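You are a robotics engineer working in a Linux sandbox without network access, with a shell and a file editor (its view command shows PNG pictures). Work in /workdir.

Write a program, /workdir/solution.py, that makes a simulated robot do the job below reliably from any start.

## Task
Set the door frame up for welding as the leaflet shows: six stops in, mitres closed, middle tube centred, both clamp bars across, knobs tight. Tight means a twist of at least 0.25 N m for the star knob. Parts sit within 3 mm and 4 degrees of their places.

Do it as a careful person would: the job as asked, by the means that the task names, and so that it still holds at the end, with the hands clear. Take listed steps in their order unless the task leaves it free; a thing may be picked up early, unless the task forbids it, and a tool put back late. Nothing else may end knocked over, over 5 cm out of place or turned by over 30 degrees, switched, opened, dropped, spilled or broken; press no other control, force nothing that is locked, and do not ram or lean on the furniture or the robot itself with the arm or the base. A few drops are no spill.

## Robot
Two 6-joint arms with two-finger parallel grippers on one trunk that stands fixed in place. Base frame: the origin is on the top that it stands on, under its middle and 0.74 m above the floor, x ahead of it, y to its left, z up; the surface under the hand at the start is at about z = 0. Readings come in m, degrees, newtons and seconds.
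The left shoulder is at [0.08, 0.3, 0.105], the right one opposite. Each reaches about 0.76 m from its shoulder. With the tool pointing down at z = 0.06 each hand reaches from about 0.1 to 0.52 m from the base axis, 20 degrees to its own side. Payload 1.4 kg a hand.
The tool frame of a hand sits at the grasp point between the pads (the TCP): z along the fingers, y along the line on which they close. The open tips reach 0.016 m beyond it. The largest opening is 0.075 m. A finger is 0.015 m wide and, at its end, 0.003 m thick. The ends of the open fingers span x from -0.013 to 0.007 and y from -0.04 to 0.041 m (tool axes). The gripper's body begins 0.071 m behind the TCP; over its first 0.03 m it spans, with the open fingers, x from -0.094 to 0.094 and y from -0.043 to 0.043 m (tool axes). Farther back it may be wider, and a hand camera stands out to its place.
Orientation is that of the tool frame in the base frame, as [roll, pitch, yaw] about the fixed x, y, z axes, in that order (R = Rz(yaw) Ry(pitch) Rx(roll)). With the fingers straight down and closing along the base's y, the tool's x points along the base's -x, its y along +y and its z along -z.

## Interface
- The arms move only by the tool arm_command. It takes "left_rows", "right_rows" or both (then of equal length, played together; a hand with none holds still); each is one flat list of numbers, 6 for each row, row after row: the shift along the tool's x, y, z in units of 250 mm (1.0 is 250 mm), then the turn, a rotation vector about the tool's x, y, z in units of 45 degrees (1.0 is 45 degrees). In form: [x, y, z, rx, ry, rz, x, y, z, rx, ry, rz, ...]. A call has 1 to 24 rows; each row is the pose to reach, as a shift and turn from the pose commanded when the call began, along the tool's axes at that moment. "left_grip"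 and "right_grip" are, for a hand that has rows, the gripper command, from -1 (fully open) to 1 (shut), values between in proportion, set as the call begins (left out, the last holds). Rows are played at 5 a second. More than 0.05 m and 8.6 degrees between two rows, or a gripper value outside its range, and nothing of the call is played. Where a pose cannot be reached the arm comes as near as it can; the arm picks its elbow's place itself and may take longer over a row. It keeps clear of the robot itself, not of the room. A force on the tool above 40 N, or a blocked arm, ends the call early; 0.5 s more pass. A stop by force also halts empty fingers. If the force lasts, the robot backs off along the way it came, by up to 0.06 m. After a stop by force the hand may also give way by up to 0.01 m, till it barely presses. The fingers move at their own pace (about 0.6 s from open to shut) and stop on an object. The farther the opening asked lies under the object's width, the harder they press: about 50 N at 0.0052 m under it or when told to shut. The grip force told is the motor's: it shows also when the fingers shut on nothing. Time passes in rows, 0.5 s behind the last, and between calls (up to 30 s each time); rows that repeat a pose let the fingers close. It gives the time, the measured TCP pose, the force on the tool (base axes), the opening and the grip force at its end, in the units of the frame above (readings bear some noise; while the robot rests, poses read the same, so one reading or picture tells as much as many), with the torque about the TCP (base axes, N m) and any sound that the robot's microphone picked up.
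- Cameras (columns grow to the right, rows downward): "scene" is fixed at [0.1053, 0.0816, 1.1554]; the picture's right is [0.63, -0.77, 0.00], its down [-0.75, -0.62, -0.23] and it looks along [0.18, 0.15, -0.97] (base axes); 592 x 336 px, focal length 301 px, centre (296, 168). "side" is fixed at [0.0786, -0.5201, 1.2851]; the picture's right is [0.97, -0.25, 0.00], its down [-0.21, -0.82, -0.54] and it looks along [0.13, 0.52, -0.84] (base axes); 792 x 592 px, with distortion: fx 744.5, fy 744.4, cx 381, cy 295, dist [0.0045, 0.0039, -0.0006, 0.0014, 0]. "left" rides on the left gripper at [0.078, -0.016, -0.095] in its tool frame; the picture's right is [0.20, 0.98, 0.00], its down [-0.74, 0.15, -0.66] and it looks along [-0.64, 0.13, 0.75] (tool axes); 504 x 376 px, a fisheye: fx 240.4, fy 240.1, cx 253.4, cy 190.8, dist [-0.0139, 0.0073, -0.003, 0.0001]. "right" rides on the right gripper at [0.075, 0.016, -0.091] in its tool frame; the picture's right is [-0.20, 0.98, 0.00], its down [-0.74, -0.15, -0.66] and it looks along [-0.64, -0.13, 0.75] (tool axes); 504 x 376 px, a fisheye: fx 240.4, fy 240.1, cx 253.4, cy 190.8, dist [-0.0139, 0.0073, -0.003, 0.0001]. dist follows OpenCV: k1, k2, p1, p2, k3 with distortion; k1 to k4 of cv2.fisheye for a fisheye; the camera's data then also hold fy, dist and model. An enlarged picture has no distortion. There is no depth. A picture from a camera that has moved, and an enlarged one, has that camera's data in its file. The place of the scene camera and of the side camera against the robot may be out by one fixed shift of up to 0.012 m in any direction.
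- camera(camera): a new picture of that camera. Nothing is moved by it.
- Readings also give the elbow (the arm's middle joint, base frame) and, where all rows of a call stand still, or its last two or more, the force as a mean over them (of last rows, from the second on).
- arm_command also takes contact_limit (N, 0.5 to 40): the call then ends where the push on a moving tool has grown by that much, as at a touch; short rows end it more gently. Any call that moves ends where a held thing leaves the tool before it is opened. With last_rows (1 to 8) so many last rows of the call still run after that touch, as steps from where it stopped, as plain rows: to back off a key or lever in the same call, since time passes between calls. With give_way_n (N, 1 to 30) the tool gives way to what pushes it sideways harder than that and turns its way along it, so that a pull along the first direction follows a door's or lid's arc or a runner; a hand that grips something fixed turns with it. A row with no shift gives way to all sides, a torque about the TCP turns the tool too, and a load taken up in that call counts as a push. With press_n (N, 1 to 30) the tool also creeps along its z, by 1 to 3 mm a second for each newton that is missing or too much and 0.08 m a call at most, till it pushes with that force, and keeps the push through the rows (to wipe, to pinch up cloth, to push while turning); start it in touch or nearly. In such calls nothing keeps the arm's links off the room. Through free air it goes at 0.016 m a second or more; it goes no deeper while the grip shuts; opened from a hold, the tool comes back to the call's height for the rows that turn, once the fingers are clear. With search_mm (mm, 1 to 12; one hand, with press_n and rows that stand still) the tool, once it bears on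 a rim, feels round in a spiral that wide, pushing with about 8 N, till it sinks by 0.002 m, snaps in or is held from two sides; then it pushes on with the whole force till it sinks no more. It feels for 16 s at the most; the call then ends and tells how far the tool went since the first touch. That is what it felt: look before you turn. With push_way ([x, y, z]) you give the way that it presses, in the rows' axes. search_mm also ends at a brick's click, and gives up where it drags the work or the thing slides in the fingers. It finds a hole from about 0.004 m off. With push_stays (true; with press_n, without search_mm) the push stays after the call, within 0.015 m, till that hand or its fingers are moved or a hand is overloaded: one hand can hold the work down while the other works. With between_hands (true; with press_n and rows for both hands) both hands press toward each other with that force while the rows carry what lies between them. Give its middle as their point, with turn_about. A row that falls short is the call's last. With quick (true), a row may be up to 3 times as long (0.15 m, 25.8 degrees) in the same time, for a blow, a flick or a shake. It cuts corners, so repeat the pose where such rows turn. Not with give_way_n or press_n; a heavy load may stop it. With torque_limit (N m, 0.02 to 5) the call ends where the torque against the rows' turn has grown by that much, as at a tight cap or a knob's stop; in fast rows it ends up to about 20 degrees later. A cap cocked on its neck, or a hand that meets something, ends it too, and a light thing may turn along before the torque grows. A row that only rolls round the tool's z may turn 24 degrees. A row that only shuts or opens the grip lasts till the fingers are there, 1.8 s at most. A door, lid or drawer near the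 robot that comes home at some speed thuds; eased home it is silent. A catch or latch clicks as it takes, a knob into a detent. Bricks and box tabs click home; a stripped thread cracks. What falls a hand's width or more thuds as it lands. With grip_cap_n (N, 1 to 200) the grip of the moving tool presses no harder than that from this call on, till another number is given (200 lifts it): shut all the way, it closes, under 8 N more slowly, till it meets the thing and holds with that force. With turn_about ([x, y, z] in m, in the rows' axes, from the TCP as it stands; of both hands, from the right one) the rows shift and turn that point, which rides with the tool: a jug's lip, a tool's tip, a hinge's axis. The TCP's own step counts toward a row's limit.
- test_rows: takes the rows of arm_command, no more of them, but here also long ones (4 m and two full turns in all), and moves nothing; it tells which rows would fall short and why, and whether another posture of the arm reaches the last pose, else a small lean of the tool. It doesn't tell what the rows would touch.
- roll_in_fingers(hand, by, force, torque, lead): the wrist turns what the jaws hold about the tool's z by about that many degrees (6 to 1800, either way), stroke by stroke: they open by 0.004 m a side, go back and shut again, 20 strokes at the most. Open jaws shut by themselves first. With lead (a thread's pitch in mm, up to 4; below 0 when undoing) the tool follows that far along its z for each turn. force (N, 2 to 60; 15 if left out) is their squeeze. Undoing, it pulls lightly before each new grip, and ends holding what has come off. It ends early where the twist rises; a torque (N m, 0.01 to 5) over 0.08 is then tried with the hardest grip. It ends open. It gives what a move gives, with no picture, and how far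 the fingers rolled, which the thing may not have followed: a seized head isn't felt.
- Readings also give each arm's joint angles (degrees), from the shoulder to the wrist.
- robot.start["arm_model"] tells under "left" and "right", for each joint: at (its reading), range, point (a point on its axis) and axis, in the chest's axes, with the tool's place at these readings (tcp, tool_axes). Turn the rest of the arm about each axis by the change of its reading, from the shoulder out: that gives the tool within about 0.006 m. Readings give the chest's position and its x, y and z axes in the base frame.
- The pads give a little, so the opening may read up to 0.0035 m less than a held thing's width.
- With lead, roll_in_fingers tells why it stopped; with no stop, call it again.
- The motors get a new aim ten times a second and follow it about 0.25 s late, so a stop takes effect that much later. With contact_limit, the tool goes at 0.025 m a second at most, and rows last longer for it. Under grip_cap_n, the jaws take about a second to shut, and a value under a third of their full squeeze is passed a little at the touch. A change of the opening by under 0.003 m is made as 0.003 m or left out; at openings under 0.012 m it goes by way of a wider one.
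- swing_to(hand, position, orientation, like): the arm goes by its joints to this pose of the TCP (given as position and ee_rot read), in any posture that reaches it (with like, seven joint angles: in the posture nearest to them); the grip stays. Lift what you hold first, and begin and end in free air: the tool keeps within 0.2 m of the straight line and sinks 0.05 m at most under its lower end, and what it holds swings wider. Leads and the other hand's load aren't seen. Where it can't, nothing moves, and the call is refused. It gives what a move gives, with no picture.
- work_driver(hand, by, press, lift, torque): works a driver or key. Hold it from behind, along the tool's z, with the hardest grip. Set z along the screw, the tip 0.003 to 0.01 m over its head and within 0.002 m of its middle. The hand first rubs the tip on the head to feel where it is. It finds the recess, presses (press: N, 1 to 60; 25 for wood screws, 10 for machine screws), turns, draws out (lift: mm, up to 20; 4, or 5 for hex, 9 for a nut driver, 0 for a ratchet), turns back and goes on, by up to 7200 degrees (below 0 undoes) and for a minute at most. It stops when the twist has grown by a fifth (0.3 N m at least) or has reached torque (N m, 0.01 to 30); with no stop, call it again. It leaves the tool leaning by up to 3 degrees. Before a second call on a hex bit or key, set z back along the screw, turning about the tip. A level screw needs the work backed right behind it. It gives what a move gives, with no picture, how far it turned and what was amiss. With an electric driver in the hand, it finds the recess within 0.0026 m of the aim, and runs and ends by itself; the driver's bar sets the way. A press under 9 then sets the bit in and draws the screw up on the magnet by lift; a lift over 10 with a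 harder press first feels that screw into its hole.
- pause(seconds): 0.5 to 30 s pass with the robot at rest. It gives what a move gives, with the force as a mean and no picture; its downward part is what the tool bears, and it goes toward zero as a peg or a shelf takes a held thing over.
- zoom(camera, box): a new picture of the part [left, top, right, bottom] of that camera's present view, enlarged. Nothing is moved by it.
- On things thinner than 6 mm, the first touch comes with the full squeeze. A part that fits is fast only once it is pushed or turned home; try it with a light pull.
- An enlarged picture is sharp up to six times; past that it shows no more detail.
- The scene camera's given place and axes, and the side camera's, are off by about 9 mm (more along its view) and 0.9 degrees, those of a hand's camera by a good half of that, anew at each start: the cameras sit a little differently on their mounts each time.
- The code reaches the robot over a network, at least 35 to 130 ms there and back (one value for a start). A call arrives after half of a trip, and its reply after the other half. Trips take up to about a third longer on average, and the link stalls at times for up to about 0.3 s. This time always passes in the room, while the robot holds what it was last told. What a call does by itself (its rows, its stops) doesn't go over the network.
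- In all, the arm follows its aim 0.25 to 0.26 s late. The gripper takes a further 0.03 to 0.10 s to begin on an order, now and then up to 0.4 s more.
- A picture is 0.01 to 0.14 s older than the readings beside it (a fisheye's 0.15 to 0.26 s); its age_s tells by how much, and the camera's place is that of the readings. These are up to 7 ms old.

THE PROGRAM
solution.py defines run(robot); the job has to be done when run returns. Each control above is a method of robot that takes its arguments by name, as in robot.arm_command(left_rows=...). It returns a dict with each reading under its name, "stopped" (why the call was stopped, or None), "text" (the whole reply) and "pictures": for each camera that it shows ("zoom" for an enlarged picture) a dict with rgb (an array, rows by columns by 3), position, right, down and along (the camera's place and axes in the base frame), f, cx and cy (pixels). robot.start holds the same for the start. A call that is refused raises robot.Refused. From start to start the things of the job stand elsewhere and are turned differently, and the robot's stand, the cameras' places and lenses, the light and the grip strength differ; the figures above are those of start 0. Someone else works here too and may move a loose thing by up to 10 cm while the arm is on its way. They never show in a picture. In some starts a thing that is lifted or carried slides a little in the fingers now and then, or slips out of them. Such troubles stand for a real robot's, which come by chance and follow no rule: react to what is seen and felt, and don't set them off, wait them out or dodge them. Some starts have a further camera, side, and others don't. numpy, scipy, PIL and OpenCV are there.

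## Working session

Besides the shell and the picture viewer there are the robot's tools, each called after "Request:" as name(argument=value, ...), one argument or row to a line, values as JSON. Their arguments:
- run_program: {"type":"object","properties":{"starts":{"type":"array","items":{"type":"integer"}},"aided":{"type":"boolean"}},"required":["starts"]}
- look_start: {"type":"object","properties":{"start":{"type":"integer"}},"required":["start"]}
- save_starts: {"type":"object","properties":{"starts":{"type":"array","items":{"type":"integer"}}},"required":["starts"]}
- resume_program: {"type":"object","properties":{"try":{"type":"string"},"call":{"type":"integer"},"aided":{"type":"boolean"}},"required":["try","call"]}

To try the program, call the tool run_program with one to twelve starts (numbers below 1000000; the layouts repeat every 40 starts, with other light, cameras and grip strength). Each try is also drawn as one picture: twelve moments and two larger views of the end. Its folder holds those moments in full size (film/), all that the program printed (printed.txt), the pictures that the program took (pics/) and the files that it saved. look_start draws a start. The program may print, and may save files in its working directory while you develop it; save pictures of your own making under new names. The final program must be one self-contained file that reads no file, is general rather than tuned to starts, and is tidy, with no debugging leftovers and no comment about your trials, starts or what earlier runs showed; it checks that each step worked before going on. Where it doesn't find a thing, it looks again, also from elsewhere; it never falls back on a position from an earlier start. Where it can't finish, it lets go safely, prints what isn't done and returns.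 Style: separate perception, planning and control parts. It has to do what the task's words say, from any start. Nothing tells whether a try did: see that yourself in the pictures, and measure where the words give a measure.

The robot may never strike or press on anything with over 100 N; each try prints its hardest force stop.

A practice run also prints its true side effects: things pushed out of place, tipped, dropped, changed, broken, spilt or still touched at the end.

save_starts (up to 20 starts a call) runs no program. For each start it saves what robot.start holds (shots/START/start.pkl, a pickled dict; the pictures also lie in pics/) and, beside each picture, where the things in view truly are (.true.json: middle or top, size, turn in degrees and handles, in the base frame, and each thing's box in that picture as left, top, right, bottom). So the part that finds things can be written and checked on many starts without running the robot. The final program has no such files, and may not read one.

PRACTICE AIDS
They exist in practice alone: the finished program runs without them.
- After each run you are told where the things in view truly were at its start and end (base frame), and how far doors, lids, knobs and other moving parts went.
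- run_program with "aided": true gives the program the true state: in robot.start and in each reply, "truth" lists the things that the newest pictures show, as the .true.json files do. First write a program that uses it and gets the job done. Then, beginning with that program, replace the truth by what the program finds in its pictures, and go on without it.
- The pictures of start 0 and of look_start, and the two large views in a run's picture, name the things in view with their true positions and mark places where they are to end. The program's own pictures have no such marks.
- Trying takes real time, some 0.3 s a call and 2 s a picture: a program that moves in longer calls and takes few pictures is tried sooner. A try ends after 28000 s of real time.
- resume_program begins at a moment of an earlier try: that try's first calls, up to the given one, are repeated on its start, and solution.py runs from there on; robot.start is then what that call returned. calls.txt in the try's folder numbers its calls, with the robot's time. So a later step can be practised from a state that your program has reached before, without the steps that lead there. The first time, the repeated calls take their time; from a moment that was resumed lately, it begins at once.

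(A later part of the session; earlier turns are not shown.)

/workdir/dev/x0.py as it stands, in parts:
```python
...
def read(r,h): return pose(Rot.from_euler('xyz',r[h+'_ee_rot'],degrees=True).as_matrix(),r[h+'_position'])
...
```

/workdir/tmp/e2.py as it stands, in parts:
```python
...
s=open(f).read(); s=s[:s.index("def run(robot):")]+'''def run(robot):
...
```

```bash
cd /workdir && cat src/60_job.py
```

```text
# ======================================================================================
# The job
# ======================================================================================

class DeadEnd(Trouble):
    """A thing is not found, or cannot be taken; only one more try is worth while."""


class Job:
    """Sets the frame up step by step; after each move, good or bad, it looks again and goes on from what it sees."""

    def __init__(self, robot):
        self.robot, self.world, self.camera, self.ready = robot, None, None, False
        self.arms = {hand: Arm(robot, hand) for hand in HANDS}
        self.models = {hand: arm.model for hand, arm in self.arms.items()}

    # ---- getting about

    def surroundings(self, arm):
        return Surroundings(self.world, self.models, arm.hand, arm.load)

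    def travel(self, arm, q):
        """Takes one arm through the air to a posture, with the other one parked."""
        for other in self.arms.values():
            if other is not arm and q is not PARKED:
                self.park(other)
        points = hand_shape(arm.hand, round(arm.width / MM)).skin[::4]
        if arm.load:
            points = np.r_[points, apply(arm.held, arm.load.shape.skin[::2])]
        arm.model.fix = np.eye(4)
        arm.follow(plan_path(self.surroundings(arm), arm.q, q, points))

    def hover_over(self, arm, tool):
        arm.model.fix = np.eye(4)
        q = arm.model.solve(raised(tool, HOVER))
        if not np.isfinite(q).all():
            raise Trouble('a place is out of reach')
        self.travel(arm, q)

    def park(self, arm):
        if not arm.parked:
            self.travel(arm, PARKED)
            arm.anchor()

    # ---- looking

    def get_ready(self):
        """Folds the arms away, finds the plate and what stands round it, and calibrates both arms on the plate."""
        for arm in self.arms.values():
            if not arm.parked:
                arm.anchor()
                arm.follow([TUCKED, np.r_[PARKED[0], TUCKED[1:]], PARKED])
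        view = self.find_plate()
        view.camera = pose(self.camera_error()) @ view.camera
        self.world, self.camera.eye.camera = find_furniture(view), view.camera
        for arm in self.arms.values():
            self.calibrate(arm)
        self.ready = True

    def find_plate(self):
        """Returns the view of a fixed camera that shows the plate."""
        for name in ('scene', 'scene', 'side'):
            if name in self.robot.start['pictures']:
                self.camera = FixedCamera(self.robot, name)
                view = self.camera.overview()
                self.world = find_furniture(view)
                if self.world:
                    return view
        raise DeadEnd('the plate was not found')

    def camera_error(self):
        """How far the plate lies from where the fixed camera puts it, by a hand that sees nearly all its holes."""
        plate = self.world.plate
        arm = min(self.arms.values(), key=lambda arm: norm(arm_foot(arm.hand) - plate.position))
        for q in sorted(calibration_postures(self.surroundings(arm), plate, 0.07, 0), key=lambda q: abs(q[5])):
            self.travel(arm, q)
            view = arm.look(apply(plate.pose, HOLES), 0.08)
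            eye = view.eye
            if match_holes(view, plate.pose, 0.11) >= len(HOLES) - 2:
                return (eye - view.eye) * [1, 1, 0]
        return np.zeros(3)

    def calibrate(self, arm):
        """Fits the arm's model to its camera's views of the plate from many postures."""
        world, sightings = self.world, []
        for attempt in range(3):
            for q in calibration_postures(self.surroundings(arm), world.plate, 0.035, attempt):
                self.travel(arm, q)
                view = arm.look(apply(world.plate.pose, HOLES), 0.015)
                if match_holes(view, world.plate.pose, 0.055) and align_on_plate([view], world, 3 * MM, 1)[1] > 0.4:
                    sightings.append((arm.q, view.camera))
            if len(sightings) >= 7 and calibrate(arm.model, sightings, arm.first_posture) < 1:
                return
        raise Trouble(f'the {arm.hand} hand does not see the plate well enough')

    def survey(self):
        for arm in self.arms.values():
            self.park(arm)
        update_parts(self.camera.overview(), self.world, trunks(self.models), self.camera.close_ups)

    def search(self, kind):
        """Looks over the table with the hands' cameras for a part that the fixed camera does not show."""
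        world = self.world
        for arm, posture in itertools.product(self.arms.values(), SEARCH_POSTURES):
            try:
                self.travel(arm, posture)
            except NoWay:
                continue
            flat = TableMap(arm.look(), world.table, 48)
            others = [arm.fingers, world.plate, *trunks(self.models, arm.hand)]
            found = find_parts(flat, world, kind, 1, others, lambda points: [arm.look(points, 0.02)], 0.52)
            if found:
                world.parts.append(found[0])
                return
        world.sought.add(kind)
        raise DeadEnd(f'a {kind.name} was not found')

    def sight_plate(self, arm, near):
        """Corrects the arm's model by what its camera sees of the plate round a pose."""
        if arm.load:
            arm.load.pose = arm.load_pose
        for radius, shift, swing, searches in ((0.085, 2.5 * MM, 0.5, 1), (0.13, 5 * MM, 1.2, 3)):
            view = arm.look(near[:3, 3] + at_height(ring(radius, 8), 0))
            fix, share = align_on_plate([view], self.world, shift, swing, [arm.fingers], searches)
            if share > 0.35:
                arm.model.fix = fix @ arm.model.fix
                return
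        raise Trouble('the plate does not show')

    def sight_part(self, arm, part):
        """Finds a part under the hand again. One that lies on the table corrects the arm's model."""
        if self.world.is_over_plate(part):
            self.sight_plate(arm, part.pose)
        view, others = arm.look(part.corners, 0.02), [arm.fingers, *self.world.bodies(part)]
        spread = [4 * MM, 4 * MM, 5 * MM, 6, 6, 4] if part.perched else [4 * MM, 4 * MM, 3 * MM, 0, 0, 3]
        found, share = fit_any_way(part, [view], spread, others, searches=3)
        if share < 0.5 and not part.perched:
            anew = fit_anew(part, view, others)
            found, share = anew if anew[1] > 0.5 else (found, share)
        if share < 0.4:
            self.world.dismiss(part)
            raise Trouble(f'a {part.kind.name} is not where it was seen')
        if part.kind.colour == 'steel':     # rounded edges can make a tube look farther off than it is
            sight = found[:3, 3] - view.eye
            found = pose(sight / sight[2] * max(part.bottom - Body(part.shape, found).bottom - 5 * MM, 0)) @ found
        seen = Part(part.kind, found)
        shift = pose(np.r_[(part.core - seen.core)[:2], part.bottom - seen.bottom] * (not part.perched))
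        change = as_step(inverse(part.pose) @ shift @ found)
        arm.model.fix, part.pose = shift @ arm.model.fix, shift @ found
        if norm(change[:3]) > 6 * MM or norm(change[3:]) > 0.2:
            raise Trouble(f'a {part.kind.name} lies otherwise than it seemed')

    def sight_load(self, arm):
        """Finds how the held part sits in the fingers, where it may have slid."""
        part = arm.load
        part.pose = arm.load_pose
        view = arm.look(part.corners, 0.012)
        near, far = (fit_any_way(part, [view], [slide, 0.8 * MM, slide, 0.5, swing, 0.5], [arm.fingers],
                                 arm.tool[:3, :3], searches=3) for slide, swing in ((2.5 * MM, 2), (6 * MM, 8)))
        found, share = far if far[1] > near[1] + 0.05 else near
        if share < 0.35 or found[:3, 1] @ part.pose[:3, 1] < 0.5:
            raise Trouble(f'the {part.kind.name} does not show in the fingers as it should')
        part.pose, arm.held = found, inverse(arm.tool) @ found

    # ---- picking up and putting down

    def come_down(self, arm, tool, slack):
        for height in (0.022, 0):
            arm.move_to(raised(tool, height))
            arm.settle(raised(tool, height), shift=slack, height=1.5 * MM + height, lean=1.2, spin=1, rounds=8)

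    def pick_up(self, arm, hold):
        """Looks at a part from the hover, comes down round it and grips it."""
        part = hold.site.part
        twin = inverse(part.pose) @ hold.at
        arm.set_opening(hold.opening, rows=1)
        self.hover_over(arm, hold.tool)
        self.sight_part(arm, part)
        part.pose = part.pose @ twin
        self.come_down(arm, part.pose @ hold.grasp, (hold.opening - hold.width) / 8)
        arm.grip(part, hold)

    def put_down(self, arm, hold):
        """Sets the load down on the table from the hover. A finger that is under it is drawn out, and it tips."""
        part, finger_under = arm.load, abs(hold.tool[2, 1]) > 0.7
        with contextlib.suppress(Trouble):
            self.sight_load(arm)
        arm.carry_to(raised(hold.at, 0.01))
        arm.settle_load(raised(hold.at, 0.01), shift=3 * MM, height=2 * MM, lean=1.2, spin=2, rounds=3)
        arm.carry_to(raised(hold.at, -4 * MM - BRINK_ROOM * finger_under), 3 * MM, free=False)
        arm.release(hold.opening, hold.at)
        if finger_under:
            self.world.parts.remove(part)
            arm.move_to(arm.tool @ pose(-0.03 * Z), 6 * MM, free=False)

    def carry(self, start, goal):
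        """Takes a part to the table or into a seat; if that fails, back to where it came from."""
        arm = self.arms[start.hand]
        self.pick_up(arm, start)
        try:
            arm.rise()
            self.hover_over(arm, goal.tool)
            if goal.site.seat:
                self.lower_into(arm, goal)
            else:
                self.put_down(arm, goal)
        except Trouble:
            self.world.failures.append((goal.hand, goal.tool))
            if arm.holding:
                retreat = plan_retreat(self.world, self.models, start)
                self.hover_over(arm, retreat.tool)
                self.put_down(arm, retreat)
            raise

    def rake(self, rake):
        """Pulls a part along the table with the shut fingers."""
        arm, shift = self.arms[rake.hand], (rake.end - rake.start)[:3, 3]
        arm.set_opening(0)
        self.hover_over(arm, rake.start)
        if unhidden(rake.part, [arm.look()], [arm.fingers]) > 0.6:
            self.sight_part(arm, rake.part)
        self.come_down(arm, rake.start, 2 * MM)
        arm.move_to(rake.end, 6 * MM, free=False)
        arm.move_to(pose(4 * MM * (Z - unit(shift))) @ rake.end, free=False)
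        self.world.parts.remove(rake.part)

    # ---- seating

    def guide(self, arm, at, slack):
        """Settles the load at a pose over the plate by sight."""
        spin = np.degrees(0.4 * arm.load.kind.leeway / arm.load.shape.reach)
        arm.settle_load(at, shift=slack, height=1.2 * MM, spin=spin, sight=lambda: self.sight_plate(arm, at))

    def sink(self, arm, seat):
        """Lowers the load into a seat stage by stage. Tells whether it got down, or landed on something."""
        kind = arm.load.kind
        for index, stage in enumerate(kind.stages):
            at = seat @ pose(stage)
            arm.carry_to(at, 4 * MM, free=index == 0)
            if index and arm.load_pose[2, 3] - max(at[2, 3], seat[2, 3]) > {STOP: 8, KNOB: 6}.get(kind, 3.2) * MM:
                return False
            if index == 0 or kind.slack < 4 * MM:
                self.guide(arm, at, kind.slack if index else 0.5 * MM)
        return True

    def lower_into(self, arm, hold):
        """Brings the load from the hover into its seat, trying a little to the sides if it lands on something."""
        kind, seat = arm.load.kind, between_neighbours(self.world, arm.load, hold.at)
        for x, y in ((0, 0), (0, 0), (1.2, 0), (-1.2, 0), (0, 1.2), (0, -1.2), (2.4, 0), (-2.4, 0)):
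            self.sight_load(arm)
            if (abs(as_step(arm.held @ hold.grasp)) > [0.015, 1, 0.007, 1, 0.2, 1]).any():
                raise Trouble(f'a {kind.name} has slid too far in the fingers')
            self.sight_plate(arm, hold.at)
            if self.sink(arm, seat @ pose([x * MM, y * MM, 0])):
                return
            arm.carry_to(raised(hold.at, HOVER))
        self.world.note_jam(kind)
        raise Trouble(f'a {kind.name} does not go into its place')

    def grip_in_seat(self, start, goal):
        """Grips a part that lies about in its seat; the shutting fingers set it right sideways."""
        arm, part = self.arms[start.hand], start.site.part
        arm.set_opening(start.opening, rows=1)
        self.hover_over(arm, start.tool)
        self.sight_plate(arm, goal.at)
        self.come_down(arm, start.tool, (start.opening - start.width) / 8)
        part.pose = goal.at @ pose((inverse(goal.at) @ start.at)[0, 3] * X)
        arm.settle(part.pose @ start.grasp, shift=0.8 * MM, height=1.5 * MM, spin=0.3,
                   sight=lambda: self.sight_plate(arm, goal.at))
        arm.grip(part, start)

    def press_home(self, arm, hold):
        """Pushes a part that has been let go with one of the open fingers, so that it lines up on its stops."""
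        tool, way = arm.tool, (hold.opening - hold.width) / 2 + hold.site.kind.press
        arm.move_to(pose(way * hold.at[:3, 1]) @ tool, 3 * MM, free=False)
        arm.move_to(tool)

    def stroke(self, arm, axis, tool):
        """Turns the knob on by one stroke from a tool pose. Tells whether it is tight."""
        while True:
            try:
                arm.circle(axis, tool, KNOB_STROKE, free=False, torque_limit=0.55)
                stopped = False
            except Stopped:
                stopped = True
            if stopped or arm.twist > 0.3:
                arm.circle(axis, tool, arm.angle_about(axis, tool) + KNOB_PROBE, free=False)
                if arm.twist > 0.5:
                    return True
            if not stopped or arm.angle_about(axis, tool) > KNOB_STROKE - KNOB_PROBE:
                return False

    def screw_on(self, arm, hold):
        """Winds the held knob down its stud, stroke by stroke, until it is tight. Returns the last stroke's angle."""
        knob, tool = arm.load, raised(hold.at @ inverse(arm.held), 5 * MM * (not arm.load.seat))
        knob.seat = hold.site.seat
        for _ in range(28):
            if self.stroke(arm, hold.at, tool):
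                self.world.tight.add(knob.seat)
                return arm.angle_about(hold.at, tool)
            arm.release(KNOB_OPENING, hold.at)
            tool = hold.tool
            arm.circle(hold.at, tool, 0, step=7)
            arm.settle(tool, shift=1.5 * MM, height=1.5 * MM, lean=1, spin=3, rounds=4)
            arm.grip(knob, hold)
        knob.seat = None
        raise Trouble('a knob does not get tight')

    def move(self, start, goal):
        """Takes a part from one place to the next, or sets it right where it is."""
        arm, part, seat = self.arms[start.hand], start.site.part, goal.site.seat
        step = as_step(inverse(start.tool) @ goal.tool)
        self.world.in_the_way.discard(part)
        if seat and part.kind is KNOB and part.seat:
            goal.site.part = part
            self.grip_in_seat(goal, goal)
        elif seat and (part.seat or part.kind is KNOB) and norm(step[:3]) < 7 * MM and norm(step[3:]) < 0.12:
            self.grip_in_seat(start, goal)
            self.guide(arm, goal.at @ pose(part.kind.stages[-1]), part.kind.slack)
        else:
            part.seat = None
            self.carry(start, goal)
        if seat:
            turned = self.screw_on(arm, goal) if part.kind is KNOB else 0
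            arm.release(goal.opening, goal.at @ turn(Z, -turned))
            part.seat = seat
            self.world.settings[part.kind, seat] += 1
            if part.kind.press:
                self.press_home(arm, goal)

    # ---- the whole

    def let_go(self):
        """Sets down what a hand still holds, opens it and lifts it clear."""
        for arm in self.arms.values():
            if arm.parked:
                continue
            with contextlib.suppress(Trouble):
                if arm.holding:
                    for _ in range(int(Body(arm.load.shape, arm.load_pose).bottom / 0.006) + 1):
                        aim = raised(arm.tool, -0.009)
                        arm.move_to(aim, free=False)
                        if arm.tool[2, 3] - aim[2, 3] > 0.006:
                            break
            with contextlib.suppress(Trouble):
                if arm.holding:
                    arm.release(arm.width + 0.014, arm.load_pose)
                elif arm.load:
                    self.world.parts.remove(arm.load)
                arm.load = None
                arm.rise()

    def step(self):
        """Looks, and does the next thing. Tells whether there was one."""
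        if not self.ready:
            self.get_ready()
        self.survey()
        world, action = self.world, plan_next(self.world, self.models)
        if isinstance(action, Kind):
            self.search(action)
        elif action:
            hand, tool = (action.hand, action.start) if isinstance(action, Rake) else (action[0].hand, action[0].tool)
            world.failures.append((hand, tool))
            if isinstance(action, Rake):
                self.rake(action)
            else:
                self.move(*action)
            world.failures.pop()
            self.arms[hand].rise()
        elif world.due:
            for part in world.loose(world.due):
                world.dismiss(part, doubts=2)
            raise DeadEnd(f'no hand can bring a {world.due.name} to its place')
        return bool(action)

    def work(self):
        """Goes on step by step until nothing is left to do, or the same thing has gone wrong too often."""
        troubles = collections.Counter()
        for _ in range(120):
            try:
                if not self.step():
                    break
            except Exception as trouble:    # whatever has gone wrong, the hands must let go safely
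                print(f'Looking again: {trouble}.')
                self.let_go()
                troubles[str(trouble)] += 1
                if troubles[str(trouble)] >= (2 if isinstance(trouble, DeadEnd) else 8):
                    break
        for arm in self.arms.values() if self.world else ():
            with contextlib.suppress(Trouble):
                self.park(arm)


def what_is_left(world):
    """What is not done, in words."""
    left = []
    for kind, _ in STEPS:
        left += [f'no {kind.name} at {name}' for name in world.open_seats(kind)]
        for part in world.of_kind(kind):
            if part.seat and kind is KNOB and part.seat not in world.tight:
                left.append(f'the knob on {part.seat} is not tight')
            elif part.seat and kind is not KNOB and (part.askew or world.misfit(part) > 3 * MM):
                left.append(f'the {kind.name} at {part.seat} is out of place')
    return left


def run(robot):
    job = Job(robot)
    job.work()
    left = what_is_left(job.world) if job.ready else ['the whole job']
    print('Not done: ' + '; '.join(left) + '.' if left else 'The door frame is set up.')
```

```bash
cd /workdir && cat src/34_survey.py src/25_world.py; cat b.sh r.sh; cat dev/debug.py
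```

```text
# ---- finding things on the table

def ramp(values, start, end):
    return np.clip((values - start) / (end - start), 0, 1).astype(np.float32)


class TableMap:
    """A view laid flat on a level just over the table, with its colours told apart against the wood's."""
    CELL, LEVEL = 2 * MM, 0.02
    LOW, HIGH = np.array([-0.1, -1.05]), np.array([0.95, 1.05])

    def __init__(self, view, table, slant=65):
        self.view = view
        xs, ys = (np.arange(low, high, self.CELL) for low, high in zip(self.LOW, self.HIGH))
        self.points = at_height(lattice(xs, ys), self.LEVEL).reshape(len(xs), len(ys), 3)
        pixels = view.pixels(self.points)
        self.seen = view.shows(pixels) & (angle_between(view.eye - self.points, Z) < slant)
        tone = np.log(sample(cv2.GaussianBlur(view.rgb.astype(np.float32), (0, 0), 0.8), pixels) + 8)
        tone = tone @ np.array([[1, 0, 1 / 3], [-1, 1, 1 / 3], [0, -1, 1 / 3]], np.float32)
        self.on_table = self.inside(self.flattened(at_height(table, 0))) & self.seen
        usual = np.median(tone[self.on_table], 0) if self.on_table.any() else 0
        self.red, self.yellow, self.light = np.moveaxis(tone - usual, -1, 0)
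        self.wood = self.seen & (abs(self.red) < 0.07) & (abs(self.yellow) < 0.1)

    def flattened(self, points):
        """Where on the map's level some points show."""
        eye = self.view.eye
        return eye + (points - eye) * (self.LEVEL - eye[2]) / np.minimum(points[:, 2:] - eye[2], -0.02)

    def inside(self, outline):
        cells = np.clip((outline[:, :2] - self.LOW) / self.CELL, -1e4, 1e4)[:, ::-1].round().astype(np.int32)
        return cv2.fillConvexPoly(np.zeros(self.seen.shape, np.uint8), cv2.convexHull(cells), 1) > 0

    def covered_by(self, bodies):
        """The cells that show the bodies."""
        covered = np.zeros_like(self.seen)
        for body in bodies:
            for solid in body.shape.solids:
                covered |= self.inside(self.flattened(apply(body.pose, solid.corners)))
        return covered

    def against(self, values, body):
        """Which cells show a body, and how far the cell values lie over what is usual on it."""
        cells = self.covered_by([body] if body else []) & self.seen
        return cells, values - (np.median(values[cells]) if cells.any() else 0)

    def colour(self, name, world):
        """How much each cell has of a colour. Steel and dark things on the plate show only by their brightness."""
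        if name == 'brass':
            return ramp(self.yellow, 0.08, 0.22)
        if name == 'red':
            return ramp(self.red, 0.15, 0.3)
        on_plate, lighter = self.against(self.light, world.plate)
        on_rack, yellower = self.against(self.yellow, world.rack)
        grey = np.where(on_rack, ramp(yellower, -0.05, -0.11), ramp(self.yellow, -0.08, -0.17))
        grey *= ramp(self.red, 0.05, -0.03)
        if name == 'steel':
            return grey * np.where(on_plate, ramp(lighter, 0.05, 0.25), ramp(self.light, -0.45, -0.15))
        return grey * np.where(on_plate, ramp(lighter, -0.08, -0.25), ramp(self.light, 0.05, -0.15))

    def colour_of(self, part, world, others):
        """How much of its kind's colour shows at a part's place, where no higher part covers it."""
        higher = [other for other in world.parts if other.position[2] > part.position[2] + 5 * MM]
        cells = self.covered_by([part]) & ~self.covered_by([*others, *higher]) & self.seen
        return np.percentile(self.colour(part.kind.colour, world)[cells], 60) if cells.any() else 0

    def match(self, values, patches, yaws):
        """Correlates cell values with weighted oblongs at several yaws. Returns the best score and yaw of each cell."""
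        half = int(max(abs(outline).max() for outline, _ in patches) * 1.1 / self.CELL) + 12
        scores = np.full(values.shape, -1, np.float32)
        best = np.zeros_like(scores)
        for yaw in yaws:
            kernel = np.zeros((2 * half + 1, 2 * half + 1), np.float32)
            for outline, weight in patches:
                corners = (apply(turn(Z, yaw), at_height(outline, 0))[:, 1::-1] / self.CELL + half) * 16
                patch = cv2.fillConvexPoly(0 * kernel, corners.round().astype(np.int32), 1, shift=4)
                kernel += weight * patch / patch.sum()
            score = cv2.filter2D(values, -1, kernel, borderType=cv2.BORDER_CONSTANT)
            best, scores = np.where(score > scores, yaw, best), np.maximum(score, scores)
        return scores, best


def find_table(flat, plate):
    """The outline of the wood round the plate."""
    wood = cv2.morphologyEx(flat.wood.astype(np.uint8), cv2.MORPH_OPEN, np.ones((9, 9), np.uint8))
    _, labels = cv2.connectedComponents(wood)
    near = (norm(flat.points - plate.position) < 0.35) & (wood > 0)
    cells = np.isin(labels, np.flatnonzero(np.bincount(labels[near]) > 1000))
    points = flat.view.on_level(flat.view.pixels(flat.points[cells]), 0)
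    return cv2.convexHull(points[:, :2].astype(np.float32))[:, 0].astype(float)


def find_leaflet(flat, world):
    """The leaflet, by the lower edge of its board on the wood; None if it does not show."""
    paper = np.where(flat.covered_by(world.bodies()) | ~flat.seen, 0.3, ~flat.wood).astype(np.float32)
    patches = [(oblong(5, 45, -200, 200), 1), (oblong(-30, -15, -200, 200), -0.4),
               (oblong(-15, 10, 220, 240), -0.3), (oblong(-15, 10, -240, -220), -0.3)]
    scores, yaws = flat.match(paper, [(outline * MM, weight) for outline, weight in patches], np.arange(-40, 41, 2.5))
    cell = np.unravel_index((scores * flat.on_table * (flat.points[..., 0] > 0.3)).argmax(), scores.shape)
    leaflet = Body(LEAFLET, pose(at_height(flat.points[cell][:2], 0)) @ turn(Z, yaws[cell]))
    leaflet.pose, _ = fit_body(leaflet, [flat.view], [8 * MM, 8 * MM, 0, 0, 0, 1.5], world.bodies())
    return leaflet if scores[cell] > 0.55 else None


def fit_any_way(part, views, spread, others, axes=np.eye(3), searches=1):
    """Like fit_body, but a part that rolls and does not fit well is also tried on its other faces."""
    best = fit_body(part, views, spread, others, axes, searches)
    needed = best[1] + 0.08
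    for roll in range(90, 360 // len(part.kind.twins), 90) if part.kind.rolls and needed < 0.9 else ():
        at = part.pose @ turn(X, roll)
        at = at @ turn(Y, 180 * (at[2, 2] < -0.5))
        at = raised(at, part.bottom - Body(part.shape, at).bottom)
        fit = fit_body(Part(part.kind, at), views, spread, others, axes, searches)
        if fit[1] > needed:
            best, needed = fit, fit[1]
    return best


def fit_anew(part, view, others):
    """Looks farther round for a part on the table, and for a round one in each of the ways that it may lie."""
    kind, spread = part.kind, [8 * MM, 8 * MM, 6 * MM, 0, 0, 8]
    fits = [fit_any_way(part, [view], spread, others, searches=5)]
    for rest, turns in () if kind.long else kind.rests:
        for way in turn(Z, turns) @ rest:
            start = pose((part.core - Part(kind, way).core) * [1, 1, 0]) @ way
            place, share = fit_body(Part(kind, start), [view], spread, others, searches=2)
            fits.append((place, share - 0.08))
    return max(fits, key=lambda fit: fit[1])


def identify(kind, views, point, yaw, world, others):
    """Tries each way that a part may lie at a point seen in the views. Returns the best part and its share of edges."""
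    eye, best, found = views[0].eye, 0, (None, 0)
    for index, (rest, turns) in enumerate(kind.rests):
        for extra in turns:
            part = Part(kind, rest)
            for _ in range(3):
                height = part.position[2]
                spot = eye + (point - eye) * (height + 6 * MM - eye[2]) / (point[2] - eye[2])
                part.pose = world.laid_down(kind.shape, pose(spot) @ turn(Z, yaw + extra) @ rest)
                if abs(part.position[2] - height) < 3 * MM:
                    break
            swing = 10 if len(turns) > 2 else 2.5 * (kind is not STOP)
            part.pose, share = fit_body(part, views, [4 * MM, 4 * MM, 0.5 * MM, 0, 0, swing], others)
            score = (share - 0.25) * unhidden(part, views, others) - 0.05 * bool(index)
            if score > best:
                best, found = score, (part, share)
    return found


def find_parts(flat, world, kind, count, others, enlarge, least=0.4):
    """Looks for a count of new parts of a kind. Returns all that show a least share of their edges, the surest first.

    The function enlarge gives sharper views of some points.
    """
    alike = [body for body in world.bodies(world.plate) if body is not world.rack
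             and (kind.colour != 'red' or body not in world.parts or body.kind is kind)]
    free = flat.on_table & ~flat.covered_by(alike) & ~grey_dilation(flat.covered_by(others), 9)
    values = flat.colour(kind.colour, world) * free
    x, y = kind.patch / 2 - MM
    gap, rim = (12 * MM if x > y else 5 * MM), 5 * MM
    patches = [(oblong(-x, x, -y, y), 1), (oblong(x + gap, x + gap + rim, -y, y), -0.35),
               (oblong(-x - gap - rim, -x - gap, -y, y), -0.35),
               (oblong(-x, x, y + rim, y + 2 * rim), -0.25), (oblong(-x, x, -y - 2 * rim, -y - rim), -0.25)]
    scores, yaws = flat.match(values, patches, np.arange(0, 180, 4) if x > y else (0, 45))
    near_plate = grey_dilation(flat.covered_by([world.plate]), 15)
    scores = (scores > 0.25) * (scores + 0.6 * ~near_plate)     # its holes and shadows mislead, so it comes last
    found, sure = [], 0
    for tried in range(count + 14):
        cell = np.unravel_index(scores.argmax(), scores.shape)
        if not scores[cell] or (sure >= count and tried >= count + 3):
            break
        around = oblong(-x - 2 * y, x + 2 * y, -2 * y, 2 * y) if x > y else ring(2 * y)
        around = apply(pose(flat.points[cell]) @ turn(Z, yaws[cell]), at_height(around, 0))
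        part, share = identify(kind, enlarge(around), flat.points[cell], yaws[cell], world, [*others, *world.bodies()])
        if share > least and clearance(part.position, world.parts) > 4 * MM:
            found.append((2 * share + scores[cell], part))
            sure += share > 0.55
        scores[flat.inside(around)] = 0
    return [part for _, part in sorted(found, key=lambda entry: -entry[0])]


def find_furniture(view):
    """The world without its loose parts; corrects the view's camera by the plate. None if the plate does not show."""
    plate = find_drilled(view, PLATE, HOLES, PLATE_TOP)
    if plate is None:
        return None
    world = World(plate.pose)
    align_on_plate([view], world, 0.01, 0.6, searches=1)
    world.rack = find_drilled(view, RACK, RACK_HOLES, RACK_TOP, [world.plate])
    world.table = find_table(TableMap(view, world.table), world.plate)
    world.leaflet = find_leaflet(TableMap(view, world.table), world)
    world.wall = Body(WALL, pose(world.table[:, 0].max() * X))
    return world


def check_seats(views, flat, world, others):
    """Measures how the parts sit in their seats, forgets those that are gone or askew and notes those that have come.

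    A part that has only fallen about into a seat counts as loose; a knob, which may have caught its thread, does not.
    """
    align_on_plate(views, world, 1 * MM, 0.05, others)
    spreads = {STOP: [MM, MM, 0, 0, 0, 0], KNOB: [MM, MM, 3 * MM, 0, 0, 15]}
    for kind, seats in STEPS:
        known = {part.seat: part for part in world.of_kind(kind)}
        spread = spreads.get(kind, [2 * MM, 2 * MM, 0, 0, 0, 1.5])
        for name in seats:
            if name not in known and len(world.of_kind(kind)) == len(seats):
                continue
            seat = world.seat_pose(kind, name)
            part = known.get(name) or Part(kind, seat)
            around = [*others, *world.bodies(part)]
            place, share = (fit_body if name in known else fit_any_way)(part, views, spread, around, seat[:3, :3])
            colour = flat.colour_of(Part(kind, place), world, others)
            if name not in known and share > 0.5 and colour > 0.5:
                was_set = world.settings[kind, name] and place[:3, 1] @ seat[:3, 1] > 0.5
                part.seat = name if was_set or kind is KNOB else None
                world.parts.append(part)
            elif name in known and unhidden(part, views, around) > 0.3:
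                part.askew = kind.long and share <= 0.4
                if share + colour < 0.75 or (part.askew and not world.is_covered(part)):
                    world.parts.remove(part)
            if share > 0.4:
                part.pose = place if kind is not STOP else seat


def update_parts(view, world, others, enlarge):
    """Forgets the parts that are no longer where they were, and looks for all that are missing."""
    for part in world.loose():
        around = [*others, *world.bodies(part)]
        if unhidden(part, [view], around) > 0.5:
            place, share = fit_body(part, [view], [1.5 * MM, 1.5 * MM, 0, 0, 0, 1.5], around)
            if share < 0.42:    # it may have rolled a little, or be known only from a hand's camera
                views = enlarge(part.corners)
                place, share = fit_any_way(part, views, [5 * MM, 5 * MM, 0, 0, 0, 4], around, searches=3)
                if share < 0.5:
                    world.parts.remove(part)
            part.pose = place
    flat = TableMap(view, world.table)
    if world.settings or world.failures:
        frame = apply(world.plate.pose, at_height(oblong(-0.088, 0.088, -0.138, 0.138), 0.015))
        check_seats(enlarge(frame), flat, world, others)
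    for kind, seats in STEPS:
        missing = len(seats) - len(world.of_kind(kind))
        if missing > 0:
            found = find_parts(flat, world, kind, missing, others, enlarge)
            world.parts += [part for part in found if not world.is_dismissed(part)][:missing]


# ======================================================================================
# Model of the workplace
# ======================================================================================

class Part(Body):
    """A loose part; seat names its place on the plate once it is there."""

    def __init__(self, kind, at):
        super().__init__(kind.shape, at)
        self.kind, self.seat = kind, None
        self.askew = False      # whether it lies so far out of its seat that its edges do not show there

    @property
    def core(self):
        return apply(self.pose, self.kind.core[None])[0]

    @property
    def perched(self):
        """Whether it lies on something else than the table."""
        corners = self.corners
        low = corners[corners[:, 2] < 3 * MM] - self.position
        return not len(low) or (low @ unit(low.mean(0) * [1, 1, 0])).min() > 0.02

    @property
    def rolled(self):
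        """Whether it lies on a wrong one of its long faces."""
        return self.kind.rolls and abs(self.pose[2, 1]) > 0.7


def misfit(kind, at, seat):
    """How far the worse end of a part lies from its place in a seat, in the best of its twin poses."""
< truncated lines 281-323 >
...  def seat_pose(self, kind, name):
        return self.plate.pose @ dict(STEPS)[kind][name]

    def dismiss(self, part, doubts=1):
        """Forgets a part. A place that has been doubted twice is left to the hands' cameras."""
        self.parts.remove(part)
        self.empty_places += [part.position] * doubts

    def is_dismissed(self, part):
        return sum(norm(part.position - place) < 0.01 for place in self.empty_places) >= 2

    def note_jam(self, kind):
        """A tube that does not go in may be kept out by one that stands off its stops."""
        if kind.colour == 'steel':
            self.in_the_way = {part for part in self.of_kind(LONG_TUBE) if part.seat and self.misfit(part) > 0.7 * MM}

    def misfit(self, part):
        return misfit(part.kind, part.pose, self.seat_pose(part.kind, part.seat))

    def is_over_plate(self, part):
        return self.plate.top_over(part.corners).max() > 0.8 * PLATE_TOP

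    def is_covered(self, part):
        """Whether a seated part lies on it."""
        higher = [other for other in self.parts if other.seat and other.bottom > part.position[2]]
        return any(part.top_over(other.corners).any() for other in higher)

    def ground_under(self, points):
        """The height of what a part could lie on at the places of some points."""
        middle, drilled = points.mean(0), [(self.plate, HOLES), (self.rack, RACK_HOLES)]
        ground = np.zeros(len(points))
        for body, holes in drilled + [(part, None) for part in self.parts]:
            if body is not None and norm(body.position - middle) < body.shape.reach + norm(points - middle).max():
                solid = holes is None or nearest(points, apply(body.pose, holes))[1] > 8 * MM
                ground = np.maximum(ground, body.top_over(points) * solid)
        return ground

    def laid_down(self, shape, at):
        """How a shape comes to rest when it is lowered from a level pose; what it barely touches does not hold it."""
        levers = shape.skin @ at[:3, :3].T
        ground = np.min([self.ground_under(at[:3, 3] + levers + shift) for shift in at_height(ring(2.5 * MM, 4), 0)], 0)
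        needed = ground - levers[:, 2]
        height, slope = needed.max(), np.zeros(2)
        if np.ptp(ground) > 3 * MM:
            lifts = np.c_[np.ones(len(levers)), levers[:, :2]]
            lowest = linprog([1, 0, 0], -lifts, -needed, bounds=[(0, 1), (-0.7, 0.7), (-0.7, 0.7)]).x
            if lowest[0] < height - 2 * MM:
                height, slope = lowest[0], lowest[1:]
        tilt = turn(unit(np.cross([*slope, 0], Z)), np.degrees(np.arctan(norm(slope))))
        return pose([*at[:2, 3], height], tilt[:3, :3] @ at[:3, :3])

    def room_on_table(self, point):
        return cv2.pointPolygonTest(self.table.astype(np.float32), (float(point[0]), float(point[1])), True)


def clearance(points, bodies, limit=0.02):
    """How far points lie from the nearest body, up to a limit."""
    flat = points.reshape(-1, 3)
    low, high, out = flat.min(0) - limit, flat.max(0) + limit, np.full(len(flat), limit)
    for body in bodies:
        corners = body.corners
        if (corners.max(0) > low).all() and (corners.min(0) < high).all():
            out = np.minimum(out, body.distance(flat, limit))
    return out.reshape(points.shape[:-1])


#!/bin/sh
cat src/*.py dev/debug.py "$@" > solution.py && python3 -m py_compile solution.py && wc -l solution.py
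#!/bin/sh
# r.sh RUNDIR CALL [script with def _body(job, extra)]
python3 - "$@" > tmp/resume.py <<'PY'
import sys,base64
print('_BLOB = %r' % base64.b64encode(open('%s/ck_%s.pkl' % (sys.argv[1], sys.argv[2]), 'rb').read()))
print(open(sys.argv[3]).read() if len(sys.argv) > 3 else 'def _body(job, extra): job.work()')
print('def _resume(robot): _body(*_restore(robot, _BLOB, %s))' % sys.argv[2])
PY
./b.sh tmp/resume.py
# ---- development hooks
import pickle, time, traceback, builtins
np.set_printoptions(linewidth=200, suppress=True, precision=2)
_LOG = open('log.txt', 'w'); _S = dict(n=0, depth=0, t=0., calls=0, job=None, ims=[], sheet=0)
def log(*a):
    builtins.print('%5.0f %4d' % (_S['t'], _S['calls']), ' ' * _S['depth'], *a, file=_LOG, flush=True)
def print(*a):
    e = __import__('sys').exc_info()[1]
    if e is not None and not isinstance(e, Trouble): log(traceback.format_exc())
    log('PRINT', *a); builtins.print(*a); _S['prints'] = _S.get('prints', 0) + 1
    if _S['prints'] > _S.get('maxprints', 12): raise SystemExit
def _st(T):
    s = as_step(T); return np.r_[s[:3] * 1e3, np.degrees(s[3:])].round(1)
def _wrap(cls, name, before=None, after=None):
    f = getattr(cls, name)
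    def g(self, *a, **k):
        if before: log(name, before(self, *a, **k))
        _S['depth'] += 1
        try: r = f(self, *a, **k)
        finally: _S['depth'] -= 1
        if after: log(name, '->', after(self, r, *a, **k))
        return r
    setattr(cls, name, g)
def _overlay(view, body, others, size=300):
    P = view.pixels(visible_marks(body, view, others)[0]); k = size / view.size.max()
    im = np.zeros((size, size, 3), np.uint8); r = cv2.resize(view.rgb[:, :, ::-1], None, fx=k, fy=k, interpolation=cv2.INTER_AREA); im[:r.shape[0], :r.shape[1]] = r[:size, :size]
    for p in (P + .5) * k - .5: cv2.circle(im, tuple((p * 16).round().astype(int).tolist()), 8, (0, 0, 255), -1, cv2.LINE_AA, 4)
    return im
def _flush():
    ims = _S['ims']
    if not ims: return
    ims += [ims[0] * 0] * (-len(ims) % 5)
    cv2.imwrite('sheet%02d.jpg' % _S['sheet'], np.vstack([np.hstack(ims[i:i + 5]) for i in range(0, len(ims), 5)])); _S['sheet'] += 1; _S['ims'] = []
_fit = fit_body
def fit_body(body, views, spread, others=(), *a, **k):
    p, s = _fit(body, views, spread, others, *a, **k); _S['share'] = s
    if views[0].size.max() < 600 and _S.get('ready') and not _S.get('quiet'):
        name = getattr(getattr(body, 'kind', None), 'name', 'plate'); _S['n'] += 1
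        log('fit#%d' % _S['n'], name, 'share %.2f' % s, 'moved', np.r_[(p[:3, 3] - body.position) * 1e3, _st(p @ inverse(body.pose))[3:]].round(1))
        im = _overlay(views[0], Body(body.shape, p), others); cv2.putText(im, '%d %.2f' % (_S['n'], s), (3, 14), 0, .5, (255, 0, 0), 2); _S['ims'].append(im)
        if len(_S['ims']) == 20: _flush()
    return p, s
def _take_after(self, reply, f=Arm._take):
    f(self, reply); _S['t'] = reply.get('time', 0); self.reply = reply
    for k in reply:
        if 'out of reach' in k: log('SHORT', k, reply[k])
    if reply.get('stopped'): log('STOPPED', reply['stopped'])
    for line in reply.get('text', '').split('\n'):
        if 'sound' in line or 'heard' in line: log('SOUND', line[:200])
Arm._take = _take_after
def _err(arm, T): return 'err', np.r_[(arm.tool - T)[:3, 3] * 1e3, _st(arm.tool @ inverse(T))[3:]].round(1), 'F', arm.reply[arm.hand + '_force']
def _fmt(t): return ' '.join(map(str, t))
_wrap(Arm, 'move_to', after=lambda s, r, T, *a, **k: _fmt(_err(s, T)))
_wrap(Arm, 'settle', after=lambda s, r, T, *a, **k: _fmt((r, *_err(s, T))))
_wrap(Arm, 'set_opening', after=lambda s, r, o, *a, **k: '%.1f w %.1f' % (o * 1e3, s.width * 1e3))
def _h(s, h): return '%s %s %s at %s lean %d gap %d q %s' % (h.hand, h.site.kind.name, h.site.seat, (h.at[:3, 3] * 1e3).round(), angle_between(h.tool[:3, 2], -Z), round((h.opening - h.width) * 1e3), s.models[h.hand].solve(h.tool).round())
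_wrap(Job, 'move', before=lambda s, a, b: _h(s, a) + ' ==> ' + _h(s, b))
_wrap(Job, 'sink', before=lambda *a: '', after=lambda s, r, *a: r)
def _parts(s, *a): return ' '.join('%s%s%s' % (p.kind.name.replace(' ', '')[:5], (p.position * 1e3).round().astype(int).tolist(), '+' if p.seat else '') for p in s.world.parts) + ' n=%d' % len(s.world.parts)
def _seated(s):
    out = []
    for p in s.world.parts:
        if p.seat and p.kind is not STOP:
            seat = s.world.seat_pose(p.kind, p.seat); T = p.pose @ p.kind.twins; T = T[(T[:, :3, 0] @ seat[:3, 0]).argmax()]
            e = np.r_[(inverse(s.world.plate.pose) @ T)[:2, 3] * 1e3, _st(inverse(seat) @ T)[5]]
            out.append('%s(%.1f %.1f %.1f|%.1f)' % (p.kind.name[:3], *e, misfit(p.kind, p.pose, seat) * 1e3))
    return ' '.join(out)
def _loose(s): return ' '.join('%s%s' % (p.kind.name.replace(' ', '')[:5], (p.position * 1e3).round().astype(int).tolist()) for p in s.world.parts if not p.seat)
def _surveyed(s, r):
    now = _loose(s); before = _S.get('loose', ''); _S['loose'] = now
    new = ' '.join(x for x in now.replace(', ', ',').split() if x not in before.replace(', ', ',').split())
    _save(s)
    return 'n=%d new: %s seated: %s' % (len(s.world.parts), new, _seated(s))
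_wrap(Job, 'survey', after=_surveyed)
_KINDS = {k.name: k for k, _ in STEPS}
def _save(job, extra=None):
    w = job.world; fix = lambda d: {k: v for k, v in d.items() if isinstance(v, (np.ndarray, float, int, str, type(None)))}
    st = dict(extra=extra, scene=job.camera.eye.camera, settings={(k.name, n): v for (k, n), v in w.settings.items()}, more=dict(tight=w.tight, failures=w.failures, empty_places=w.empty_places), table=w.table, furn={n: getattr(w, n) and getattr(w, n).pose for n in ('plate', 'rack', 'leaflet', 'wall')},
              parts=[(p.kind.name, fix(vars(p))) for p in w.parts], pics={n: dict(v.picture, rgb=v.rgb.shape) for n, v in [('scene', job.camera.eye)] + [(h, a.eye) for h, a in job.arms.items()]},
              arms={h: (fix(vars(a)), fix(vars(a.model)), a.load and w.parts.index(a.load)) for h, a in job.arms.items()})
    pickle.dump(st, open('ck_%d.pkl' % _S['calls'], 'wb'))
def _restore(robot, blob, calls):
    import base64; st = pickle.loads(base64.b64decode(blob)); _S.update(calls=calls, ready=1)
    start = dict(robot.start); start['pictures'] = {n: dict(p, rgb=np.zeros(p['rgb'], np.uint8)) for n, p in st['pics'].items()}
    for h in HANDS:
        for k, v in (('_position', [.4, 0, .1]), ('_ee_rot', [180, 0, 180]), ('_width', 0), ('_ft_torque', [0, 0, 0]), ('_joint angles', [0] * 7)): start.setdefault(h + k, v)
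    robot.start = start; job = Job(robot); job.ready = True; job.camera = FixedCamera(robot, 'scene'); job.camera.eye.camera = st['scene']; w = job.world = World(st['furn']['plate']); w.table = st['table']
    vars(w).update(st['more']); w.settings.update({(_KINDS[k], n): v for (k, n), v in st['settings'].items()})
    for n, shape in (('rack', RACK), ('leaflet', LEAFLET), ('wall', WALL)):
        if st['furn'][n] is not None: setattr(w, n, Body(shape, st['furn'][n]))
    for name, d in st['parts']: w.parts.append(Part(_KINDS[name], d['pose'])); vars(w.parts[-1]).update(d)
    for h, (a, m, load) in st['arms'].items():
        arm = job.arms[h]; vars(arm).update(a); vars(arm.model).update(m); arm.load = None if load is None else w.parts[load]
    return job, st['extra']
_so = Job.screw_on
def _screw(self, arm, hold):
    _save(self, dict(hand=hold.hand, at=hold.at, grasp=hold.grasp, width=hold.width, opening=hold.opening)); log('screw_on', arm.q, _st(inverse(hold.at) @ arm.load_pose)); return _so(self, arm, hold)
Job.screw_on = _screw
_DATA = []
_pl = Arm._send
def _play(self, commands, **k):
    r0, c0 = self.read, self.command
    try: _pl(self, commands, **k)
    finally: _DATA.append((self.hand, self.load and self.load.kind.name, _S.get('in'), r0, c0, self.read, self.command, self.way.copy(), np.array(commands)[-3:]))
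Arm._send = _play
def _tag(name):
    f = getattr(Arm, name)
    def g(self, *a, **k):
        _S['in'] = name + ('' if k.get('free', True) else '!')
        try: return f(self, *a, **k)
        finally: _S['in'] = None
    setattr(Arm, name, g)
_tag('follow'); _tag('nudge')
_wrap(Job, 'get_ready', after=lambda s, r: (_S.update(ready=1), _fmt((s.world.plate.position, _parts(s))))[1])
_wrap(Job, 'stroke', after=lambda s, r, arm, axis, tool: _fmt((r, 'angle %.0f twist %.2f w %.1f' % (arm.angle_about(axis, tool), arm.twist, arm.width * 1e3))))
_wrap(Job, 'rake', before=lambda s, r: _fmt((r.hand, r.part.kind.name, (r.start[:3, 3] * 1e3).round(), (r.end[:3, 3] * 1e3).round())))
_wrap(Job, 'grip_in_seat', before=lambda *a: '')
_wrap(Job, 'camera_error', after=lambda s, r: r * 1e3)
_wrap(Arm, 'anchor', after=lambda s, r: _fmt((s.hand, s.command - s.read, s.reply.get('stopped'))))
def _permits(self, path, f=Arm.permits):
    r = f(self, path); c = _S.setdefault('perm', [0, 0]); c[int(r)] += 1; return r
Arm.permits = _permits
_pn = plan_next
def plan_next(*a):
    _S['perm'] = [0, 0]; t0 = time.process_time(); r = _pn(*a)
    if sum(_S['perm']) or time.process_time() - t0 > 3: log('planned, search refused/ok', _S['perm'], 'cpu %.0f' % (time.process_time() - t0))
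    return r
_wrap(Job, 'search', before=lambda s, k: k.name)
_TN = dict(zip((k for k, _ in STEPS), ('round stop', 'long frame tube', 'short frame tube', 'middle tube', 'clamp bar', 'star knob')))
def _versus(job, part, T):
    if not _S.get('truth'): return ''
    P = job.world.plate; true_plate = np.r_[(P.position[:2] / .05).round() * .05, PLATE_TOP]; L = inverse(P.pose) @ T
    c = [(norm(t['centre'] - true_plate - L[:3, 3]), t) for t in _S['truth'] if t['name'] == _TN[part.kind]]
    if not c: return ''
    t = min(c, key=lambda e: e[0])[1]; d = t['centre'] - true_plate - L[:3, 3]
    return d * 1e3, (t['yaw'] - heading(L[:3, 0]) + 45) % 90 - 45, L
def _guided(job, r, arm, at, slack):
    v = _versus(job, arm.load, arm.load_pose)
    if not v: return ''
    Rt = (inverse(job.world.plate.pose) @ arm.tool)[:3, :3]
    return 'TRUTH %s %s true-believed %s yaw %.1f tool %s at %s lean %d' % (arm.hand, arm.load.kind.name.replace(' ', '_'), v[0].round(1), v[1], (v[0] @ Rt).round(1), (v[2][:3, 3] * 1e3).round(1), angle_between(arm.tool[:3, 2], -Z))
_wrap(Job, 'guide', after=_guided)
_co = TableMap.colour_of
def _colour_of(self, part, *a):
    c = _co(self, part, *a); _S.setdefault('seatc', []).append('%s%.0f/%.0f' % (part.kind.name[0], 100 * _S['share'], 100 * c)); return c
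TableMap.colour_of = _colour_of
_up = update_parts
def update_parts(*a):
    _S.update(quiet=1, seatc=[]); _up(*a); _S['quiet'] = 0; log('seats', *_S['seatc'])
_cal = calibrate
def calibrate(model, sightings, rest):
    e = _cal(model, sightings, rest); log('calibrate', model.hand, len(sightings), '%.2f' % e, model.zero, model.foot[:3, 3] * 1e3); return e
class _Robot:
    def __init__(self, r): self._r = r
    def __getattr__(self, n):
        v = getattr(self._r, n)
        if n in ('start', 'Refused'): return v
        def g(*a, **k):
            _S['calls'] += 1; r = v(*a, **k)
            if r.get('pictures'): _S['truth'] = r.get('truth'); _S['pic'] = r['pictures']
            return r
        return g
_run = run
def run(robot):
    t0 = time.time()
    try: globals().get('_resume', _run)(_Robot(robot))
    except SystemExit: log('exit')
    except Exception: log(traceback.format_exc()); builtins.print(traceback.format_exc()[-600:])
    log('END real %.0f cpu %.0f' % (time.time() - t0, time.process_time())); _flush(); pickle.dump(_DATA, open('moves.pkl', 'wb'))
```

```bash
cd /workdir && python3 - <<'E'
p='src/60_job.py'; s=open(p).read()
a="            found, share = anew if anew[1] > 0.5 else (found, share)\n"
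b="            found, share = anew if anew[1] > max(share + 0.05, 0.43) else (found, share)\n"
assert a in s
open(p,'w').write(s.replace(a,b))
E
./b.sh
```

```text
2530 solution.py
```

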